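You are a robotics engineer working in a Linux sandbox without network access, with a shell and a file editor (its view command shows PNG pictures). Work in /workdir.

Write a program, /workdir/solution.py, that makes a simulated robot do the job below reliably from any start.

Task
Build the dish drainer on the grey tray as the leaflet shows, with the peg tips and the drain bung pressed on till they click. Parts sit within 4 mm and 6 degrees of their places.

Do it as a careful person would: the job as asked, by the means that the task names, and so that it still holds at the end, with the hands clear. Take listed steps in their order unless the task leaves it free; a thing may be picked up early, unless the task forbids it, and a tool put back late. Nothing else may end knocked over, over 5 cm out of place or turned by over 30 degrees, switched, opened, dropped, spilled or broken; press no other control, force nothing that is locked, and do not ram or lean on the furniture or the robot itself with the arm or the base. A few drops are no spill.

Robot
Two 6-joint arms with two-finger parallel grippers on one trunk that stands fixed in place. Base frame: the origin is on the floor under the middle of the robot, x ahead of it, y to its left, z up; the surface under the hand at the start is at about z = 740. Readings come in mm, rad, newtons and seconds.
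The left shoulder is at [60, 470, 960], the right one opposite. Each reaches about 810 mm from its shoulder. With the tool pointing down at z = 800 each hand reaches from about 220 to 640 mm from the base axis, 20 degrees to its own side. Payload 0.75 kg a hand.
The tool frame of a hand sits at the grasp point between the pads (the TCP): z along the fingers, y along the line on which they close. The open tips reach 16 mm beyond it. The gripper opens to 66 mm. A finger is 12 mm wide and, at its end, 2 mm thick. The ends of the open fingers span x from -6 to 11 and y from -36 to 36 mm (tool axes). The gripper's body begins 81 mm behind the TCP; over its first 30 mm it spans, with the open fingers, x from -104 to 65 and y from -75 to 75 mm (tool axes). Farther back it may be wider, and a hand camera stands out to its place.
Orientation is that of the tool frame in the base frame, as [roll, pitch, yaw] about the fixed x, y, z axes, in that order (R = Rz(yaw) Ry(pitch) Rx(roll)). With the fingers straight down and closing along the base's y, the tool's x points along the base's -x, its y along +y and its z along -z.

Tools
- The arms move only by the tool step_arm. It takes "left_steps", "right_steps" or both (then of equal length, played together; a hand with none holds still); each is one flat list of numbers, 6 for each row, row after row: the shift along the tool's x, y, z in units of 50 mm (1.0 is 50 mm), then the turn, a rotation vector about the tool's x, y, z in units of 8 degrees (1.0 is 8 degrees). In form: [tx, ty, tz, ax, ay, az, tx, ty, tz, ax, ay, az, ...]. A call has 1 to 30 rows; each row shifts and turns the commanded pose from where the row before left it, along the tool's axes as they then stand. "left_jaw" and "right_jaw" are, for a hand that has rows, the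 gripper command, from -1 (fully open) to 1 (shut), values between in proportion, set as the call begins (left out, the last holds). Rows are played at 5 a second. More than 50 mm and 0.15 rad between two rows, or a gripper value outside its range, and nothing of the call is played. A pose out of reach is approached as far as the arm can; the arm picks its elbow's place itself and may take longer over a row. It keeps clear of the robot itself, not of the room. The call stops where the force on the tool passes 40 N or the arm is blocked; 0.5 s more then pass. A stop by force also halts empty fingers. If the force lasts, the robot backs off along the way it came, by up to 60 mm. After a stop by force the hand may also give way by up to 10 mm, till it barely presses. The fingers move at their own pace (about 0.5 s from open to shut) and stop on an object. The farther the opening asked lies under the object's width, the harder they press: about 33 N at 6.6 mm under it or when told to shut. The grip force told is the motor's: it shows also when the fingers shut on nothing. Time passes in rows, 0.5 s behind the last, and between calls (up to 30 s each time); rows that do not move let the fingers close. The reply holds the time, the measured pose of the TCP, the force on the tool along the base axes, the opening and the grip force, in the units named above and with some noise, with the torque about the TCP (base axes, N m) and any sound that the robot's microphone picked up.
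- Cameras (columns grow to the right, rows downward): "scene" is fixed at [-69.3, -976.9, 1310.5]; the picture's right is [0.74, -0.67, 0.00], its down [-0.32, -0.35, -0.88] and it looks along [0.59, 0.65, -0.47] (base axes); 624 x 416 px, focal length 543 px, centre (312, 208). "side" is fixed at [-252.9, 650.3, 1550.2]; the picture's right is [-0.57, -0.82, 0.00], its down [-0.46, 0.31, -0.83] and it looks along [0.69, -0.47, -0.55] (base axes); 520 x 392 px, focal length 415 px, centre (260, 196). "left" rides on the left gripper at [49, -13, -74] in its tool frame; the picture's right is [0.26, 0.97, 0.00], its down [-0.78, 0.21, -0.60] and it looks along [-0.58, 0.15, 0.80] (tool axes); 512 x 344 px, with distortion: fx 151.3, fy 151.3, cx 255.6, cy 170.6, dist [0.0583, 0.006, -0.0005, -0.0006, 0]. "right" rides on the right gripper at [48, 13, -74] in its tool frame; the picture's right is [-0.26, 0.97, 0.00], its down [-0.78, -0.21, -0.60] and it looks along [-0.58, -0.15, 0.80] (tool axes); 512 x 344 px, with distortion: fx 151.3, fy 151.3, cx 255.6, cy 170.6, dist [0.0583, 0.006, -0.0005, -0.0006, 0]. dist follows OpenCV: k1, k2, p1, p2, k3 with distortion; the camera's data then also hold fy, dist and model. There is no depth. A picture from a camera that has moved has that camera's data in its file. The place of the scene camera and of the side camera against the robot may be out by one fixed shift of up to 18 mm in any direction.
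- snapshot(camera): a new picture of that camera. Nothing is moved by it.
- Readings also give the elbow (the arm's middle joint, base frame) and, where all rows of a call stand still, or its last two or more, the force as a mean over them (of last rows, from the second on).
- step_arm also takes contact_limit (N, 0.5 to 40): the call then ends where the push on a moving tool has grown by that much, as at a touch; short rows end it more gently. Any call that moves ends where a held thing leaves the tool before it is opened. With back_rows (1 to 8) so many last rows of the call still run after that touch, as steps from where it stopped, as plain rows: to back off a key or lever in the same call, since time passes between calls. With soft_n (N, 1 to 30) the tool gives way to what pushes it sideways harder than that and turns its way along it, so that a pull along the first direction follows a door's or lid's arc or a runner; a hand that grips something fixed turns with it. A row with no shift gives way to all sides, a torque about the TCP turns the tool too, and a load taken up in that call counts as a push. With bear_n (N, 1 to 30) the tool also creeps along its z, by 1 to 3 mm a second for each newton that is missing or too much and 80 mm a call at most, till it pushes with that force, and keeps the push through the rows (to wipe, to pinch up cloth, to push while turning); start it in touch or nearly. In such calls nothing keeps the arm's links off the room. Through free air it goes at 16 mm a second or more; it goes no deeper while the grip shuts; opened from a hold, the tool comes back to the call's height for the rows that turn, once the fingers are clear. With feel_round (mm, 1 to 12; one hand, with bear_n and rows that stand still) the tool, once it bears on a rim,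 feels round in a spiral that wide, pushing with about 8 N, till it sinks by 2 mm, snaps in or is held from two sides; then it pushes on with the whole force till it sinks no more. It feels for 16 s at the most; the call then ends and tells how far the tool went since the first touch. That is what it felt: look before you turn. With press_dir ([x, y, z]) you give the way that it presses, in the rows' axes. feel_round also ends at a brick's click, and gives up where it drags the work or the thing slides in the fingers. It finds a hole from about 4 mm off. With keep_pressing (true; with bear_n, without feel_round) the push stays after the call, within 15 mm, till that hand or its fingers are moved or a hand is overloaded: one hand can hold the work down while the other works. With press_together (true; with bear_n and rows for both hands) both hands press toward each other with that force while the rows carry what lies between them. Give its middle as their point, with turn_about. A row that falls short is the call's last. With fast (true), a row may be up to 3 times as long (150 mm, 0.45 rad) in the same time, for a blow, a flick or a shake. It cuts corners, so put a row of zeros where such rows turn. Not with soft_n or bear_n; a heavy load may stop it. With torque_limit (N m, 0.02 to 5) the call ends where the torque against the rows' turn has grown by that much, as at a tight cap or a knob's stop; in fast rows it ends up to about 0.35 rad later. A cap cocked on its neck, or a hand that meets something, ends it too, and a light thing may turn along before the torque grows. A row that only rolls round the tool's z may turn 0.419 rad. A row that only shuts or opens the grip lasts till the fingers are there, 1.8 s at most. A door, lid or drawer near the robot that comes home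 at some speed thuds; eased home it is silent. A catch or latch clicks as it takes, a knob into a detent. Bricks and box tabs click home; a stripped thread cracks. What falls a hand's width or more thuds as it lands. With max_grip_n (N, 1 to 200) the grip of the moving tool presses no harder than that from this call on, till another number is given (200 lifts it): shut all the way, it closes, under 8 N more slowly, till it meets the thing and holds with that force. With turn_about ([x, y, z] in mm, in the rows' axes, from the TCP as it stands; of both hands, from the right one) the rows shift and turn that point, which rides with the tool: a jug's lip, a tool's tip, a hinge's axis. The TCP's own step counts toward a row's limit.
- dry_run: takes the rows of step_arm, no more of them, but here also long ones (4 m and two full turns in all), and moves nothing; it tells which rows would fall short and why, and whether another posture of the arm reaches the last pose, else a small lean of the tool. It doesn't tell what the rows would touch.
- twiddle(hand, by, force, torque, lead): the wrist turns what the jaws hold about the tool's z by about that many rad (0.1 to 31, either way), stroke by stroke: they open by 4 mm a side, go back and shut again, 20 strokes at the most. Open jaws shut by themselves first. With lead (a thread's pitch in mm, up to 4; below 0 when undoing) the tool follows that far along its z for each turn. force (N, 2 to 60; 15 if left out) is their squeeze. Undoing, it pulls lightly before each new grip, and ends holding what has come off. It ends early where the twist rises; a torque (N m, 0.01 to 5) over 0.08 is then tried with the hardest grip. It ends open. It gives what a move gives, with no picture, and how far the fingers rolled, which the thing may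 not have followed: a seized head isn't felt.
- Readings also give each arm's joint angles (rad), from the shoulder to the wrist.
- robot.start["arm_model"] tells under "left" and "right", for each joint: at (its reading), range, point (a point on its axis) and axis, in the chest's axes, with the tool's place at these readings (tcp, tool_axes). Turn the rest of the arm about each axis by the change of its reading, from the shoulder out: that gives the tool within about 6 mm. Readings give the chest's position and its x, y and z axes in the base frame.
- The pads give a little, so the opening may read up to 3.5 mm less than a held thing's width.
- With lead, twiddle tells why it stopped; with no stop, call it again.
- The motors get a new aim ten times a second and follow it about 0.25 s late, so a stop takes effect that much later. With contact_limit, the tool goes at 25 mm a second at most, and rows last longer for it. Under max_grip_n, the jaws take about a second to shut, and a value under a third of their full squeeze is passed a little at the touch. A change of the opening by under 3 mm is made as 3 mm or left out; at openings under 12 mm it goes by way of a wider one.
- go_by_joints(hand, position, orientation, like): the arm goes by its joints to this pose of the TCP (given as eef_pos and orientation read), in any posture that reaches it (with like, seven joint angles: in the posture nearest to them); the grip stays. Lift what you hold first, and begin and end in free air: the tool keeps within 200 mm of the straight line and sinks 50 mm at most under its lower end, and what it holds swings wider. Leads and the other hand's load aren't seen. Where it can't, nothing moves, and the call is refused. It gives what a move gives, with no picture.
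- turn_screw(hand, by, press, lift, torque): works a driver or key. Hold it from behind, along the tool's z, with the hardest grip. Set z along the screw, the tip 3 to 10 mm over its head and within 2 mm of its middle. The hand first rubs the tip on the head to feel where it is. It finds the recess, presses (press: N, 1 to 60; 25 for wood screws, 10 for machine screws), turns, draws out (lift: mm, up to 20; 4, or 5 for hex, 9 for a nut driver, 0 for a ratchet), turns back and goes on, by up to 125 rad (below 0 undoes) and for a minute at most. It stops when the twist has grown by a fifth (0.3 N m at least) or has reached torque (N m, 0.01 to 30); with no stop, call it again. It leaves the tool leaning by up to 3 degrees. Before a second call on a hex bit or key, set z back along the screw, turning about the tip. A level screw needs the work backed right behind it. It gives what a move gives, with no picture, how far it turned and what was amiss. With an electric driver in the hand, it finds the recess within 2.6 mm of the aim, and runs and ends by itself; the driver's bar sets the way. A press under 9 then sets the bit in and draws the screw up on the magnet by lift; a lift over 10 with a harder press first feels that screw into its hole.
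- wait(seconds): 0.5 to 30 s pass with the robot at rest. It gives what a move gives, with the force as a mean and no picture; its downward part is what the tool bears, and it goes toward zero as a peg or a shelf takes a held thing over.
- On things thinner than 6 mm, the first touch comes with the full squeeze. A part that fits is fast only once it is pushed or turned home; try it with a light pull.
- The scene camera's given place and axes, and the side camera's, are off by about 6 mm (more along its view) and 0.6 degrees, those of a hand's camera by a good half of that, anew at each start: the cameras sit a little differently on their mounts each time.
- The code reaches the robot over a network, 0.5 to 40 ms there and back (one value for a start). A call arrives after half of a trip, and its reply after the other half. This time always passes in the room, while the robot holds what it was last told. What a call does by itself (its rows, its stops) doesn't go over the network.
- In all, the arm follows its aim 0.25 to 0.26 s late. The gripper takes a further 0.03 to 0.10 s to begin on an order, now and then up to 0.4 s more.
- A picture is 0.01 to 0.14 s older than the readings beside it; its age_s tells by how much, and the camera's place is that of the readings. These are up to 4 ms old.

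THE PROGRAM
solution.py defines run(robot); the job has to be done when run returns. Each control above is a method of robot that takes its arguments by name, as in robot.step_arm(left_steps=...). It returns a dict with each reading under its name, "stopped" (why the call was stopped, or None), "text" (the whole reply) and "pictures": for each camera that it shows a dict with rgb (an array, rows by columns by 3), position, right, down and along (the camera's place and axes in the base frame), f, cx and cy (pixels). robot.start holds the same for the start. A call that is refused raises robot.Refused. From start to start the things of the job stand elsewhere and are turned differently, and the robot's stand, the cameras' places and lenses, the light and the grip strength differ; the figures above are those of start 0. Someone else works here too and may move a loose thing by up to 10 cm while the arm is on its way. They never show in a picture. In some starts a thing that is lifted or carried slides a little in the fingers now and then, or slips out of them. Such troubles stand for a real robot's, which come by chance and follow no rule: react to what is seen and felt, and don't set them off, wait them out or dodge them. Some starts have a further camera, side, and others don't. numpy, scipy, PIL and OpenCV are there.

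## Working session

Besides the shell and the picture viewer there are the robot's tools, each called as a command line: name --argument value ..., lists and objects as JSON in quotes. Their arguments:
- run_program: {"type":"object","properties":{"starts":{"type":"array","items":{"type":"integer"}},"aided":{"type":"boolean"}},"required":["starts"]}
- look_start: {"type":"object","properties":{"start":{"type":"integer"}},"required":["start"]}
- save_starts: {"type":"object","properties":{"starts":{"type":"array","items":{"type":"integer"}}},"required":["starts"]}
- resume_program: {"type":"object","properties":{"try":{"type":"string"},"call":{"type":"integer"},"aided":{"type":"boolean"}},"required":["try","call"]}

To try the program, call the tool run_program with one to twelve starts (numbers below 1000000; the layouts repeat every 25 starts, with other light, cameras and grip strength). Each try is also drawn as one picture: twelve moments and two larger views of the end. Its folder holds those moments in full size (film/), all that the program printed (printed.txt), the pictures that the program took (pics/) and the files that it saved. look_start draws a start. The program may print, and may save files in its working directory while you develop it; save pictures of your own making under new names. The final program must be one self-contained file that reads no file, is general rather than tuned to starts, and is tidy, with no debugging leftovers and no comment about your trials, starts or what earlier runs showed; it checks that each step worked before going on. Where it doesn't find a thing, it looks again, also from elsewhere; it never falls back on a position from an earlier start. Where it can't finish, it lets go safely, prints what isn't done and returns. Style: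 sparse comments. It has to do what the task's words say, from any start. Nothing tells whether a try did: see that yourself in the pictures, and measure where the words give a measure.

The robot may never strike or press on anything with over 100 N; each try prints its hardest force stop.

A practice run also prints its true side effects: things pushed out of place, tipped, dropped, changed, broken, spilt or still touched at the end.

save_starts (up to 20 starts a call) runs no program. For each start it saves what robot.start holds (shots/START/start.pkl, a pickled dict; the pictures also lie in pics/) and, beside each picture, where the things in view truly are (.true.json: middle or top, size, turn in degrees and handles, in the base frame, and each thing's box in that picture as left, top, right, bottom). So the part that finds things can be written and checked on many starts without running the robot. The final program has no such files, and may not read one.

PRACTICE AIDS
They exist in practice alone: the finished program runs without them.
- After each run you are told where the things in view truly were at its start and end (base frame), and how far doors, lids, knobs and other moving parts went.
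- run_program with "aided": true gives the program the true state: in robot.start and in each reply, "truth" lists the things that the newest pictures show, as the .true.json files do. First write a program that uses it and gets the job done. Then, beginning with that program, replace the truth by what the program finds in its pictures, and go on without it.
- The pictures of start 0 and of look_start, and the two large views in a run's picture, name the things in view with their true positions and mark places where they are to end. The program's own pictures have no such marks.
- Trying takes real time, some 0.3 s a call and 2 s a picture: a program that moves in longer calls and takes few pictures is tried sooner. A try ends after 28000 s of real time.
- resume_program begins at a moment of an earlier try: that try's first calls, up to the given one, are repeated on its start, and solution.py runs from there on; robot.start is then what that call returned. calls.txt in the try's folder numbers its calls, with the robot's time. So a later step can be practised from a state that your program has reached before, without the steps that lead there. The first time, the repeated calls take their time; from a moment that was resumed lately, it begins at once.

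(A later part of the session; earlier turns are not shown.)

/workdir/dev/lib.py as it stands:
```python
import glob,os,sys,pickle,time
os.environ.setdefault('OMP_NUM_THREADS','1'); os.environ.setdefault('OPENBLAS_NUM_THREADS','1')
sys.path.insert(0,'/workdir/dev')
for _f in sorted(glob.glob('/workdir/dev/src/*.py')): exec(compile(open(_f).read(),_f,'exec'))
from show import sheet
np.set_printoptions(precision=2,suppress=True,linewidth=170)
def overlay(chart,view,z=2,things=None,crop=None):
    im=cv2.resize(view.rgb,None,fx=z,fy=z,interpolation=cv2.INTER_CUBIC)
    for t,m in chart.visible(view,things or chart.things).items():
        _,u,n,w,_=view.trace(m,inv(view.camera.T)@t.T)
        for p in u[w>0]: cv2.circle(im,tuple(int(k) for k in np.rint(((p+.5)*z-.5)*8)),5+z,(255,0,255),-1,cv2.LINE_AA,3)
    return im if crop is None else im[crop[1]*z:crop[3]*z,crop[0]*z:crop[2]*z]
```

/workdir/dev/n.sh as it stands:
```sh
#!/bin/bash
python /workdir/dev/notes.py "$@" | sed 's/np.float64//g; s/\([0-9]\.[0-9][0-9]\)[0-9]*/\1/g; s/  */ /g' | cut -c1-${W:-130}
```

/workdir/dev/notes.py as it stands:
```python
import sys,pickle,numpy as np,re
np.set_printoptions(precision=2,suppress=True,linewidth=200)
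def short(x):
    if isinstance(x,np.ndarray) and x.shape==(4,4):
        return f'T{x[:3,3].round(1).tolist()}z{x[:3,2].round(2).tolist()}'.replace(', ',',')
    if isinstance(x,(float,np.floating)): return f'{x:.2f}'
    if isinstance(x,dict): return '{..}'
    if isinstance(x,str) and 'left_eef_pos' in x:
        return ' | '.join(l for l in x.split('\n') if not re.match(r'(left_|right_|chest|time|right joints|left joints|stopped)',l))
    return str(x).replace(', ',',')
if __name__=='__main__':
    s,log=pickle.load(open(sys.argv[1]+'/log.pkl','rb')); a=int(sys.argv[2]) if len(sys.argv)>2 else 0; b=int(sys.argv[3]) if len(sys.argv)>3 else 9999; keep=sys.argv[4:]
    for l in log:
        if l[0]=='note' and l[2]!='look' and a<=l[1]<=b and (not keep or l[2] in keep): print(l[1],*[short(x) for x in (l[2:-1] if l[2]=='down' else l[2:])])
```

View /workdir/dev/v/a.png

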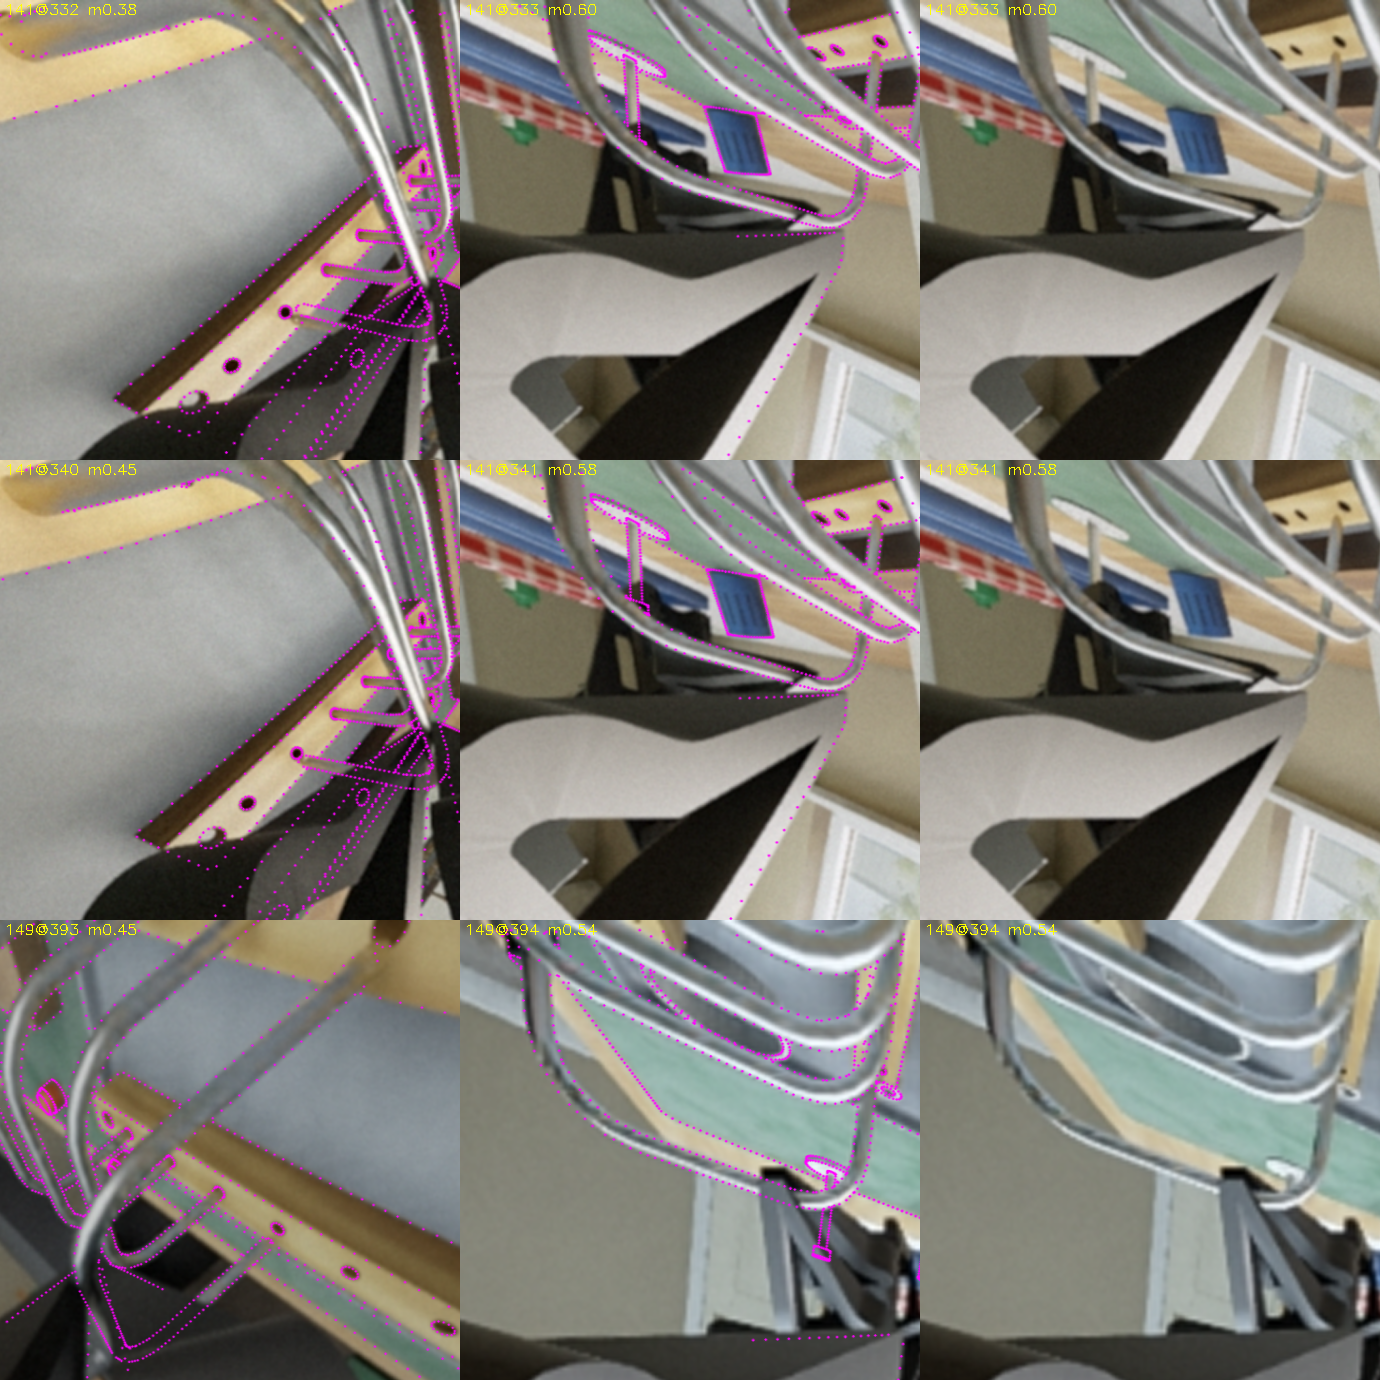

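```bash
cd /workdir; W=150 dev/n.sh runs/015_start141 320 365 near down | head -12; python dev/h18.py runs/015_start141 runs/015_start149 runs/015_start125 runs/015_start135 runs/015_start138 | cut -c1-170
```

```text
327 near [0. 0.] [ 0.41 0.09 24.42] 1.07
328 down 19.50 [-0.65 0.68 20.29] [-0.5 0.3 4.9]
329 down 16.50 [ 0.27 1.42 19.65] [-0.6 -0.7 5.5]
335 near [0. 0.] [-0.12 0.06 25.08] 1.08
336 down 19.50 [ 0.01 0.81 20.65] [ 1.2 -1. 4.5]
337 down 16.50 [ 0.75 1.82 19.94] [ 1. -1.7 7. ]
347 near [-0.95 -1.29] [-0.72 -0.98 23.91] 1.05
348 down 19.50 [-0.5 -0.61 20.83] [-0.5 -0.9 4.5]
349 down 16.50 [ 0.34 0.05 19.93] [ 1.9 -0.2 6.1]
361 near [0.95 1.29] [ 1.13 2.04 24.73] 1.03
362 down 19.50 [ 0.47 2.52 21.15] [-1.6 0. 7.6]
363 down 16.50 [ 0.27 3.69 21.1 ] [-4.6 0.5 13.6]
41 187 r [ 28. -39. 184.] 1 rel first z 19.0 x  0.1 near  0.1 far  0.3 dz -0.1 | in z 15.0 x  0.2 near  0.2 far  0.3 dz -0.1 | z  0.7 x -0.3 near -0.8 far -0.9 dz -0.3
41 224 r [ 47.  33. 177.] 1 rel first z 19.0 x  1.6 near -1.5 far -0.9 dz  0.8 | in z 13.0 x  1.1 near -1.6 far -1.0 dz  0.8 | z -0.6 x  0.9 near -1.3 far -0.8 dz  0.9
41 262 r [ 48.  32. 175.] 1 rel first z 19.6 x  0.2 near -0.1 far -0.5 dz  0.4 | in z 12.6 x  0.2 near -0.7 far -0.9 dz  0.5 | z -0.3 x  0.0 near -0.9 far -1.3 dz  0.6
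41 297 r [ 47.  32. 175.] 1 rel first z 19.5 x -0.2 near -0.4 far -0.1 dz  0.3 | in z 12.7 x -0.1 near -0.9 far -0.5 dz  0.6 | z -0.4 x  0.6 near -0.9 far -0.6 dz  0.7
41 413 r [ 47.  62. 136.] 8 set first z 21.3 x -2.8 near -1.4 far -1.4 dz  0.2
41 520 r [ 50.  62. 129.] 8 set first z 22.1 x -4.3 near -2.1 far -2.2 dz  0.1
41 638 r [ 86. -60. 123.] 8 set first z 22.4 x -0.0 near  3.4 far  3.6 dz -0.3
41 729 r [ 82. -67. 115.] 8 set first z 21.3 x -1.7 near  3.3 far  3.3 dz -0.3
41 794 r [ 32.  21. 168.] 1 rel first z 19.9 x -0.7 near  0.5 far  0.6 dz -0.4 | in z 13.4 x -0.3 near  0.7 far  0.7 dz -0.4 | z  0.4 x -0.3 near  0.6 far  0.5 dz -0.4
41 878 r [ 44.  50. 162.] 4 rel first z 18.7 x -0.2 near -2.5 far -1.9 dz  0.6 | in z 12.9 x  0.1 near -2.4 far -2.1 dz  0.5 | z -1.0 x  1.7 near -2.8 far -2.4 dz  1.1
49 275 r [ 51.  35. 178.] 1 rel first z 19.3 x  1.0 near -0.6 far -0.4 dz  0.3 | in z 15.9 x  1.3 near -0.6 far -0.4 dz  0.4 | z -0.9 x  1.5 near -1.1 far -0.9 dz  0.5
49 311 r [ 53.  36. 177.] 1 rel first z 19.8 x  0.5 near  0.2 far  0.1 dz -0.1 | in z 12.5 x  0.8 near  0.2 far  0.0 dz  0.3 | z -0.3 x  0.9 near  0.0 far -0.1 dz  0.1
49 353 r [ 52.  36. 179.] 1 rel first z 19.4 x  0.5 near -0.3 far -0.6 dz  0.1 | in z 15.7 x  0.8 near -0.3 far -0.7 dz  0.3 | z -1.1 x  1.1 near  0.2 far -0.2 dz  0.2
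49 476 r [ 98. -55. 105.] 8 set first z 23.2 x  1.3 near  3.7 far  4.3 dz -0.2
49 561 r [ 96. -60.  96.] 8 set first z 22.8 x -0.5 near  3.2 far  3.1 dz  0.5
49 746 r [ 98. -56. 124.] 8 rel first z 21.4 x  0.5 near  2.0 far  1.9 dz  0.5 | in z 13.3 x  0.2 near  2.2 far  2.1 dz -0.2 | z  0.9 x  0.1 near  2.6 far  2.5 dz -0.4
49 880 r [102. -54. 124.] 8 rel first z 19.4 x -0.1 near  1.6 far  1.7 dz -0.2 | in z 12.9 x  0.1 near  1.7 far  1.7 dz  0.0 | z  0.9 x -0.0 near  1.7 far  1.8 dz -0.3
49 976 r [103. -47. 141.] 5 rel first z 19.3 x  0.9 near  2.2 far  2.1 dz  0.0 | in z 12.6 x  0.3 near  2.0 far  1.6 dz -0.1 | z  0.3 x  0.8 near  2.2 far  1.9 dz  0.0
25 251 r [ 53.  35. 180.] 1 rel first z 19.2 x  1.0 near -0.8 far -0.9 dz  0.6 | in z 12.3 x  1.6 near -1.4 far -1.7 dz  0.5 | z -0.6 x  1.9 near -1.2 far -1.7 dz  0.5
25 291 r [ 52.  34. 180.] 1 rel first z 19.5 x  0.5 near -1.2 far -1.1 dz  0.3 | in z 15.6 x  1.6 near -0.7 far -0.6 dz  0.9 | z -0.7 x  1.7 near -1.4 far -1.9 dz  0.9
25 345 r [102. -32. 154.] 1 rel first z 19.4 x  1.1 near -0.9 far -0.9 dz  0.5 | in z 12.4 x  1.7 near -0.7 far -1.2 dz  0.7 | z -0.1 x  1.2 near  0.5 far  0.2 dz  0.5
25 469 r [ 99. -60. 121.] 8 rel first z 18.7 x  1.6 near  1.8 far  1.7 dz  0.0 | in z 15.8 x  1.1 near  2.0 far  1.8 dz -0.3 | z  1.2 x  0.3 near  2.3 far  1.5 dz -0.2
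25 563 r [103. -57. 123.] 5 rel first z 19.0 x  1.3 near  1.0 far  1.0 dz -0.2 | in z 16.0 x  1.8 near  1.0 far  1.0 dz  0.1 | z  0.7 x  1.6 near  1.3 far  1.1 dz  0.0
25 647 r [101. -57. 123.] 4 rel first z 19.6 x -0.3 near  1.8 far  1.4 dz -0.2 | in z 13.2 x -0.8 near  1.7 far  1.0 dz -0.2 | z  0.7 x -0.8 near  1.6 far  0.8 dz -0.3
35 297 r [ 49.  37. 178.] 1 rel first z 19.4 x  1.1 near -0.5 far -0.7 dz -0.6 | in z 15.5 x  1.3 near -0.3 far -0.6 dz -0.4 | z -1.0 x  1.1 near -0.7 far -1.0 dz -0.7
35 375 r [ 50.  35. 176.] 5 rel first z 19.5 x  0.9 near  0.7 far  0.7 dz -0.2 | in z 13.4 x  0.5 near  0.2 far  0.1 dz -0.5 | z  0.1 x  0.5 near  0.4 far  0.5 dz -0.4
35 415 r [ 51.  41. 175.] 1 rel first z 19.5 x  0.8 near -0.1 far -0.5 dz -0.7 | in z 13.5 x  0.6 near -0.5 far -0.3 dz -0.4 | z -0.2 x  0.5 near -1.0 far -1.3 dz -0.5
35 497 r [ 98. -43. 130.] 1 set first z 19.2 x -0.7 near  0.7 far  0.6 dz  0.4 | in z 12.1 x -1.2 near  0.8 far  0.8 dz  0.4 | z  2.5 x -1.6 near  1.8 far  2.2 dz -0.0
35 545 r [ 96. -48. 126.] 3 rel first z 19.1 x  3.1 near  0.3 far  0.4 dz  0.9 | in z 13.4 x  3.0 near  0.4 far  0.5 dz  1.0 | z  0.0 x  2.7 near  0.6 far  0.4 dz  0.6
35 642 r [ 99. -48. 128.] 2 set first z 16.8 x -2.5 near  0.7 far  0.5 dz  0.0 | in z 11.2 x -4.1 near  0.7 far  0.2 dz -0.4 | z  2.6 x -2.6 near  1.6 far  1.4 dz -0.0
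35 794 r [ 98. -50. 130.] 2 set first z 21.6 x  0.8 near  1.6 far  1.8 dz  1.1 | in z 13.2 x -0.6 near  1.8 far  1.8 dz  1.1 | z  2.2 x -1.6 near  2.3 far  2.5 dz  0.5
35 822 r [ 96. -44. 125.] 1 rel first z 20.4 x  0.7 near  0.6 far  0.6 dz  0.9 | in z 13.5 x  0.4 near  0.8 far  0.9 dz  0.7 | z  1.5 x  0.6 near  1.3 far  1.1 dz  0.6
35 875 r [ 49.  35. 172.] 1 rel first z 17.9 x  0.7 near -0.7 far -0.7 dz -0.3 | in z 15.1 x  1.2 near -1.7 far -2.0 dz -0.3 | z -1.2 x  2.1 near -1.8 far -2.6 dz  0.2
38 350 r [ 99. -21.  98.] 1 rel first z 19.3 x -0.5 near -0.2 far  0.4 dz  0.0 | in z 15.8 x -0.6 near -0.4 far  0.1 dz  0.1 | z -0.5 x -0.9 near -0.4 far -0.2 dz -0.0
38 404 r [ 99.  18. 143.] 1 rel first z 18.3 x  1.5 near -0.8 far -1.2 dz -0.1 | in z 12.8 x  1.0 near -0.8 far -0.9 dz -0.2 | z -1.0 x  0.6 near -0.1 far -0.1 dz -0.2
38 486 r [ 99.  18. 144.] 1 rel first z 19.6 x  0.6 near  0.3 far -0.3 dz -0.0 | in z 15.3 x  0.4 near -0.1 far -0.4 dz -0.2 | z -0.9 x  0.3 near  0.5 far  0.5 dz -0.4
38 539 r [103. -23.  97.] 1 rel first z 18.9 x -0.6 near  0.4 far -0.4 dz  0.1 | in z 15.7 x -0.6 near  0.0 far -0.7 dz  0.2 | z -0.2 x -0.4 near  1.4 far  1.0 dz  0.5
38 589 r [102. -21.  97.] 1 rel first z 19.5 x -0.8 near  0.5 far  0.2 dz  0.4 | in z 12.7 x -1.0 near  0.2 far  0.4 dz  0.2 | z -0.4 x -1.1 near -0.7 far -0.7 dz  0.1
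```

```bash
cd /workdir; wc -l dev/src/*; ls runs | tail -12
```

```text
    83 dev/src/a_math.py
   235 dev/src/b_shapes.py
   383 dev/src/c_vision.py
    80 dev/src/d_links.py
   100 dev/src/e_find.py
   173 dev/src/f_arm.py
    31 dev/src/g_solid.py
   195 dev/src/h_world.py
   299 dev/src/i_plan.py
   224 dev/src/j_moves.py
   442 dev/src/k_job.py
  2245 total
014_start121
014_start123
015_start125
015_start131
015_start135
015_start136
015_start138
015_start141
015_start143
015_start145
015_start146
015_start149
```

```bash
cd /workdir; cat dev/src/i_plan.py
```

```text
PLAY = 13.0
BACK = pose(-EZ * 45)
NEVER = 1e3
CRUISE_Z = 850
WAYS = [(pose([EZ * up, -EZ * back]), wanted, most) for up, back, wanted, most in (
    (0, 0, 5, NEVER), (0, 20, 7, NEVER), (20, 0, 10, NEVER), (0, 45, 12, NEVER), (60, 0, 18, 4), (50, 45, 18, 4))]


@functools.lru_cache(None)
def hand_solid(opening):
    return Solid(hand_parts(opening))


def blindness(arm, kind, grip):
    """How far out, in mm, the foot of a thing that is held so may still be after a look."""
    marks, mount, pinch = SHAPES[kind].marks, arm.camera.local, EZ * grip.depth
    back = inv(grip.T @ mount)
    seen, pixels, normals, weight, _ = arm.lens.trace(marks, back)
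    weight *= ~hidden(0 * EZ, seen, hand_parts(grip.width, inv(mount), 2)[1:] + [placed(kind, back, -0.3)])
    push = arm.lens.pushes(seen, pixels, normals) @ mount[:3, :3].T
    rows = np.hstack([push, cross(carry(mount, seen) - pinch, push)])
    rows -= weight @ rows / (weight.sum() + 3)
    cov = inv(np.diag(1 / np.square([2, 0.5, 2, 0.04, 0.06, 0.04])) + rows.T * weight @ rows / 1.6 ** 2)
    feet = carry(inv(grip.T), marks[marks[:, 2] < 1, :3][::4]) - pinch
    moves = [grip.T[:2, :3] @ np.hstack([np.eye(3), cross(np.eye(3), foot).T]) for foot in feet]
    return np.sqrt(max(np.trace(move @ cov @ move.T) for move in moves))


def clumsiness(arm, kind, grip):
    """The cost of a grip for fitting a thing: its foot has to be seen, and a push must not turn it in the fingers."""
    if 'rail' in kind:
        return 0
    lever = norm(carry(grip.T, EZ * grip.depth)[:2])
    eye = (grip.T @ arm.camera.local)[:3, 3]
    flat = max(1 - abs(eye[1]) / 24, 0) if kind == 'hoop' else max(0.8 - unit(eye)[2], 0) * (kind in SNAPPING)
    return min(12 * max(blindness(arm, kind, grip) - (0.65 if kind == 'hoop' else 1.25), 0) ** 2, 30) + (lever / 22) ** 2 + 8 * flat


@functools.lru_cache(None)
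def usual_clumsiness(arm, kind):
    return [clumsiness(arm, kind, grip) for grip in GRIPS[kind]]


def make_grips(kind, depth, spots, rolls, leans, plays=(PLAY,)):
    """Ways to pinch a thing. A spot is a point, the axis round which the hand may roll, the width there and a cost."""
    grips, body = [], Solid([placed(kind, pose())])
    for (point, axis, width, cost), roll, lean, play in itertools.product(spots, rolls, leans, plays):
        T = pose(point, np.multiply(axis, roll * DEG)) @ pose(turn=EY * lean * DEG) @ DOWN @ pose(-EZ * depth)
        opening = min(width + play, OPEN)
        if min(body.gap(hand_solid(opening), T @ pose(-EZ * back)) for back in (0, 15)) > 1.5 and body.gap(hand_solid(width), T) > -1:
            slant = min(abs(lean), 180 - abs(lean))
            cost += (PLAY - play) / 3 + (slant / (45 if kind in SNAPPING else 60)) ** 2 + max(lean, 0) / 60 * (lean < 90) + (kind == 'hoop') * (roll / 35) ** 2
            grips.append(SimpleNamespace(T=T, width=width, opening=opening, cost=cost, depth=depth))
    return grips


def round_grips(kind, depth, *spots):
    return make_grips(kind, depth, [(EZ * z, EX, width, cost) for z, width, cost in spots], [0], range(-165, 181, 15),
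                      (PLAY, PLAY / 2) if kind in SNAPPING else (PLAY,))


def rail_grips(kind, width, height):
    return [grip for depth, cost in ((9, 0), (13, 1), (17.5, 2.5)) for grip in make_grips(
        kind, depth, [((x, 0, height / 2), EX, width, cost + (x / 45) ** 2) for x in (0, -30, 30, -60, 60)],
        (0, 90, 180, 270), range(-45, 46, 15))]


HOOP_SPOTS = [((0, 0, 88), EX, 6, 0)] + [spot for side in (1, -1) for spot in (
    ((18 * side, 0, 88), EX, 6, 1.0), ((41.2 * side, 0, 81.2), unit(EX - EZ * side), 6, 1.5), ((48 * side, 0, 52), EZ, 6, 1.5))]
GRIPS = {'hoop rail': rail_grips('hoop rail', 22, 22), 'peg rail': rail_grips('peg rail', 26, 24),
         'hoop': make_grips('hoop', 7, HOOP_SPOTS, (0, -20, 20, -40, 40, -60, 60), range(-75, 76, 15))
         + make_grips('hoop', 14.8, HOOP_SPOTS, (-90, 90), range(-45, 46, 15)),
         'peg': round_grips('peg', 9, (102, 12, 0.8), (72, 12, 0.4), (44, 12, 0)) + round_grips('peg', 12, (85, 12, 3), (50, 12, 3)),
         'tip': round_grips('tip', 11, (8, 20, 0), (11, 20, 0.6)), 'bung': round_grips('bung', 11.5, (17.5, 12, 0), (7, 24, 3)),
         'cup': round_grips('cup', 8, (56, 56, 0), (40, 56, 0.3)), 'strainer': round_grips('strainer', 11, (84, 16, 0))}
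TURNS = {kind: pose(turn=EZ * np.linspace(0, FULL, 2 if kind in ('hoop', 'hoop rail', 'peg rail') else 24, endpoint=False)[:, None])
         for kind in GRIPS}
MEETINGS = pose(np.array(list(itertools.product((340, 420), (-50, 0, 50), (950, 1010))))[np.arange(900) % 12],
                Rotation.random(900, random_state=1).as_rotvec())
MAT_SPOTS = np.array([(x, y, 0.0) for x in range(-215, 40, 35) for y in range(-700, 100, 35)])
HOLDER_SPOTS = np.array([(-87, y, 22.0) for y in (-70, 0, 70)])
STOPS = {kind: [(ways[0][0], yaw) for yaw in ((0, np.pi / 2) if 'rail' in kind else (0,))]
         + [(ways[-1][0], yaw) for yaw in (np.arange(4) * np.pi / 2 if kind in SNAPPING else ())] for kind, ways in RESTS.items()}


STANDPOINTS = np.array([(bearing, slope, distance, bearing + turn, lean) for bearing, slope, distance, turn, lean in itertools.product(
    range(0, 360, 20), (12, 26, 40), (140, 180, 230, 290), (-25, 0, 25), (25, 45, 65)) if 55 < slope + lean < 95])
SIGHTS = np.array([hand_pose(0 * EZ, 0, 90 - slope, bearing)[:3, 2] * distance for bearing, slope, distance, _, _ in STANDPOINTS])
GAZES = np.array([hand_pose(0 * EZ, yaw, lean, yaw) for _, _, _, yaw, lean in STANDPOINTS])


def nearest_turn(thing, T):
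    """The turn about its own axis that leaves a thing as it is and brings pose T nearest to its pose."""
    yaw = np.arctan2(*(inv(T) @ thing.T)[1::-1, 0])
    return pose(turn=EZ * (yaw if len(TURNS[thing.kind]) > 2 else np.pi * np.round(yaw / np.pi)))


def strain(arm, tools):
    """How awkward tool poses are for an arm; NEVER if it cannot take them."""
    links = arm.links
    q = links.solve(tools)
    reach = norm(tools[..., :3, 3] - tools[..., :3, 2] * links.palm - links.shoulder)
    spare = np.minimum(q - links.low, links.high - q).min(-1)
    cost = (np.maximum(reach - 520, 0) / 60) ** 2 + (np.maximum(0.5 - spare, 0) / 0.35) ** 2 + 0.1 * q[..., 3] ** 2 + 0.04 * q[..., 5] ** 2
    return np.where((reach < 597) & (spare > 0.1), cost + (np.maximum(reach - 585, 0) / 6) ** 2, NEVER)


def loaded(arm, opening):
    return Solid(hand_parts(opening) + ([placed(arm.held.kind, arm.held.local)] if arm.held else []))


def present_grip(arm):
    return SimpleNamespace(**{**vars(arm.grip), 'T': inv(arm.held.local)})


def crowding(gap, wanted=5, most=NEVER):
    return most if gap < 1.2 else 1.25 * max(1 - gap / wanted, 0) ** 2


def raised(T, height):
    return pose(EZ * height) @ T


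class Planner(World):
    """Finds grips, hand-overs and routes that keep clear of everything."""
    whim = 0  # chance share in the costs, so that a failed plan is not made again

    def scene(self, arm=None, without=()):
        """All that the arm could touch; with no arm, all but the hands and their loads."""
        loads = [a.held for a in self.arms if arm in (a, None)]
        things = [t for t in self.things if t.margin < 0 and t not in loads and t not in without and not t.lost]
        hands = [part for other in self.arms if arm not in (other, None) for part in other.parts()]
        return Solid(things + hands + [placed('room', self.mat.T), placed('stand', pose())])

    def offers(self, arm, thing, T, rise, grips=None, besides=0):
        """For each grip on the thing at pose T: what it costs the arm, besides other costs, and the tool's best pose."""
        grips, scene = grips or GRIPS[thing.kind], self.scene(without=[thing])
        tools = T @ TURNS[thing.kind] @ np.array([grip.T for grip in grips])[:, None]
        awkward = np.max([strain(arm, t) for t in (tools, tools @ BACK, raised(tools, rise))], 0) + NEVER * (tools[..., 2, 2] > -0.2)
        awkward += np.reshape(besides, (-1, 1))
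        costs, best = np.full(len(grips), NEVER), tools[:, 0].copy()
        for i, grip in enumerate(grips):
            for j in np.argsort(awkward[i]):
                tool, cost = tools[i, j], awkward[i, j]
                if cost >= costs[i]:
                    break
                for way, wanted, most in WAYS:
                    if cost < costs[i]:
                        cost += crowding(scene.gap(hand_solid(grip.opening), way[0] @ tool @ way[1]), wanted, most)
                if cost < costs[i]:
                    costs[i], best[i] = cost, tool
        return costs + [grip.cost for grip in grips] + self.whim * self.random.random(len(grips)), best

    def passes(self, kind, giver, holds, giving, taking):
        """Yields hand-overs, cheapest pairs of grips first: cost, the giver's grip's number, and how the thing is passed."""
        grips, turns, scene = GRIPS[kind], TURNS[kind][::1 + (len(TURNS[kind]) > 2)], self.scene()
        taker = self.other(giver)
        mine, theirs = np.argsort(giving)[:min((giving < NEVER).sum(), 60)], np.argsort(taking)[:min((taking < NEVER).sum(), 60)]
        if not len(mine) or not len(theirs):
            return
        between = inv(np.array([holds[i].T for i in mine]))[:, None, None] @ turns @ np.array([grips[k].T for k in theirs])[:, None]
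        costs = giving[mine, None, None] + taking[theirs, None] + 2 * np.maximum(between[..., 2, 2] + 0.3, 0) ** 2
        costs += NEVER * (between[..., 2, 2] > 0.5)
        for flat in np.argsort(costs, axis=None)[:min((costs < NEVER).sum(), 1500)]:
            at = np.unravel_index(flat, costs.shape)
            i, k = mine[at[0]], theirs[at[1]]
            gap = hand_solid(holds[i].opening).gap(hand_solid(grips[k].opening), between[at])
            if gap < 3:
                continue
            first = MEETINGS @ pose(-between[at][:3, 3] / 2)
            second = first @ between[at]
            awkward = sum(np.maximum(strain(arm, t), strain(arm, t @ BACK)) for arm, t in ((giver, first), (taker, second)))
            awkward += 0.5 * (1 - (first @ inv(holds[i].T))[:, 2, 2])
            for j in np.argsort(awkward)[:min((awkward < NEVER).sum(), 4)]:
                load = Solid(hand_parts(OPEN) + [placed(kind, inv(holds[i].T))])
                if min(scene.gap(load, first[j]), scene.gap(hand_solid(OPEN), second[j])) > 25:
                    passing = SimpleNamespace(taker=taker, grip=grips[k], giving=first[j], taking=second[j])
                    yield costs[at] + awkward[j] + max(14 - gap, 0) ** 2 / 60, i, passing
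                    break

    def setting(self, arm, thing, goal, rise, grips=None):
        """As offers, for a goal into which the thing has to be fitted."""
        besides = [clumsiness(arm, thing.kind, grip) for grip in grips] if grips else usual_clumsiness(arm, thing.kind)
        return self.offers(arm, thing, goal, rise, grips, besides)[0]

    def plan(self, thing, goal, rise):
        """The cheapest way to get the thing to the goal: who takes it how, and a first hand-over or stop if needed."""
        setting = {arm: self.setting(arm, thing, goal, rise) for arm in self.arms}
        holder = next((arm for arm in self.arms if arm.held is thing), None)
        starts = [SimpleNamespace(arm=holder, grips=[present_grip(holder)], costs=np.zeros(1), tools=[holder.T])] if holder else [
            SimpleNamespace(arm=arm, grips=GRIPS[thing.kind], costs=costs, tools=tools)
            for arm in self.arms for costs, tools in [self.offers(arm, thing, thing.T, 30)] if costs.min() < NEVER]
        best = SimpleNamespace(cost=NEVER)
        for enough, ways in ((0, self.straight), (5, self.passed), (9, self.relayed), (20, self.passed_twice), (40, self.cleared)):
            for start in starts if best.cost > enough else ():
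                for cost, i, more in ways(thing, start, goal, rise, setting):
                    if cost < best.cost:
                        best = SimpleNamespace(cost=cost, arm=start.arm, grip=start.grips[i], tool=start.tools[i], **more)
        return best if best.cost < NEVER else None

    def straight(self, thing, start, goal, rise, setting):
        arm = start.arm
        onward = self.setting(arm, thing, goal, rise, start.grips) + 12 * arm.misses if arm.held else setting[arm]
        yield (start.costs + onward).min(), np.argmin(start.costs + onward), {}

    def passed(self, thing, start, goal, rise, setting):
        other = self.other(start.arm)
        if thing.kind not in ('tip', 'bung'):
            for cost, i, passing in itertools.islice(self.passes(thing.kind, start.arm, start.grips, start.costs, setting[other]), 20):
                yield cost + 3, i, dict(passing=passing)

    def passed_twice(self, thing, start, goal, rise, setting):
        own = np.array([grip.cost for grip in GRIPS[thing.kind]])
        if thing.kind not in ('tip', 'bung'):
            for cost, i, passing in itertools.islice(self.passes(thing.kind, start.arm, start.grips, start.costs, own), 12):
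                for back in itertools.islice(self.passes(thing.kind, passing.taker, [passing.grip], np.zeros(1), setting[start.arm]), 1):
                    yield cost + back[0] + 6, i, dict(passing=passing)

    def spots(self, thing):
        """Places on the mat and on the packing block, and the room that the thing would have round it at each."""
        low, high = carry(self.mat.T, MAT_SPOTS), carry(self.holder.T, HOLDER_SPOTS)
        others = Solid(self.known([thing]))
        room = np.r_[others.distance(low + EZ * 3), Solid(self.known([thing, self.holder])).distance(high + EZ * 3)]
        spots = np.vstack([low, high])
        return spots, np.minimum(room, 0.7 * others.distance(spots + EZ * 75)) - norm(np.ptp(thing.shape.probes[:, :2], axis=0)) / 2

    def relayed(self, thing, start, goal, rise, setting):
        """Ways that lay the thing down at a free spot, from where either arm goes on."""
        spots, room = self.spots(thing)
        for taker in self.arms if thing.kind not in ('hoop', 'peg') else ():
            far = np.max([norm(spots - arm.links.shoulder) for arm in (start.arm, taker)], 0).clip(480) - room.clip(0, 60)
            for j in np.argsort(np.where(room > 25, far, np.inf))[:3] if setting[taker].min() < NEVER else ():
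                bearing = np.arctan2(*(spots[j] - taker.links.shoulder)[1::-1])
                for T in [pose(spots[j], EZ * (bearing + yaw)) @ rest for rest, yaw in STOPS[thing.kind]]:
                    costs = self.offers(start.arm, thing, T, 30, start.grips, start.costs)[0]
                    if costs.min() < NEVER:
                        onward = self.offers(taker, thing, T, 30, None, setting[taker])[0]
                        yield costs.min() + onward.min() + 4, np.argmin(costs), dict(stop=T)

    def cleared(self, thing, start, goal, rise, setting):
        """Ways that only get the thing out into the open."""
        spots, room = self.spots(thing)
        far = norm(spots - start.arm.links.shoulder).clip(480) - room.clip(0, 60)
        for j in np.argsort(np.where(room > 15, far, np.inf))[:2] if min(map(min, setting.values())) < NEVER else ():
            for (rest, _), yaw in itertools.product(RESTS[thing.kind], range(0, 360, 60)):
                T = pose(spots[j], EZ * yaw * DEG) @ rest
                costs = self.offers(start.arm, thing, T, 30, start.grips, start.costs)[0]
                yield costs.min() + 35, np.argmin(costs), dict(stop=T)

    def side_view(self, arm):
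        """The pose from which the other hand best sees the foot of what the arm holds move along the arm's own line of sight."""
        viewer, thing, scene = self.other(arm), arm.held, self.scene()
        point, holding = carry(thing.T, EZ * 8), Solid(arm.parts() + [thing])
        across = unit(np.cross(thing.T[:3, 2], point - arm.camera.T[:3, 3]))
        blind = np.cross(across, thing.T[:3, 2])
        tools = pose(point - SIGHTS) @ GAZES @ pose(-viewer.camera.local[:3, 3])
        awkward, hope = 0.4 * strain(viewer, tools), (dot(SIGHTS, SIGHTS) / 150 / (np.abs(SIGHTS @ across) + 1)) ** 2
        best, view = SimpleNamespace(cost=14, tool=None), copy.copy(viewer.lens)
        for i in np.argsort(awkward + hope)[:300]:
            if awkward[i] + hope[i] < best.cost and min(scene.gap(hand_solid(OPEN), tools[i]), holding.gap(hand_solid(OPEN), tools[i]) - 12) > 22:
                view.camera, view.blockers = SimpleNamespace(T=tools[i] @ viewer.camera.local), arm.parts(4) + hand_parts(OPEN, tools[i], 3)[1:]
                marks = self.visible(view, [thing])[thing]
                seen, pixels, normals, weight, _ = view.trace(marks[marks[:, 2] < 40], inv(view.camera.T) @ thing.T)
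                shows = weight @ (view.pushes(seen, pixels, normals) @ (blind @ view.camera.T[:3, :3])) ** 2
                cost = awkward[i] + hope[i] + 3 / (shows + 0.01)
                if cost < best.cost:
                    best = SimpleNamespace(cost=cost, tool=tools[i], i=i, shows=shows)
        self.trace('side', best.cost, *([STANDPOINTS[best.i], best.shows] if best.tool is not None else []))
        return best.tool

    def route(self, arm, goal, opening, care):
        """Joint angles that lead the hand and its load to the goal's, clear of the scene, or None."""
        body, scene, links = loaded(arm, opening), self.scene(arm), arm.links
        ends = links.tool(np.array([arm.q, goal]))
        room = [min(scene.gap(body, T), 25) for T in ends]

        def lowest(tools):
            return (carry(tools, body.probes[:, :3])[..., 2] - body.probes[:, 3]).min(-1)

        def clear(path):
            tools = links.tool(np.array(path))
            away = norm(tools[:, :3, 3] - ends[:, None, :3, 3])
            aside = norm(tools[:, :2, 3] - ends[:, None, :2, 3])
            high = lowest(tools) > np.minimum((lowest(ends)[:, None] + 0.7 * care * aside - 25).min(0), CRUISE_Z)
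            needed = np.minimum((np.array(room)[:, None] + 0.2 * care * (away - 25).clip(0) - 3).min(0), 6 + 16 * care)
            return high.all() and all(scene.gap(body, T) > least for T, least in zip(tools, needed))

        def stops(T, q):
            vias = [(up + back, arm.nearest(raised(T, up) @ pose(-EZ * back)))
                    for up, back in ((50, 0), (40, 50), (100, 0), (90, 70), (160, 30), (140, 120), (230, 100))]
            vias += [(200 + 500 * lift, q - np.eye(6)[1] * lift) for lift in (0.2, 0.45)]
            return [(0, q)] + [(cost, via) for cost, via in vias if strain(arm, links.tool(via)) < NEVER and clear(arm.swing(q, via, 15))]

        if clear(arm.swing(arm.q, goal, 15)):
            return arm.swing(arm.q, goal)
        pairs = itertools.product(stops(ends[0], arm.q), stops(ends[1], goal))
        for (_, a), (_, b) in sorted(pairs, key=lambda pair: pair[0][0] + pair[1][0])[1:]:
            if clear(arm.swing(a, b, 15)):
                return [q for start, end in ((arm.q, a), (a, b), (b, goal)) if start is not end for q in arm.swing(start, end)]
```

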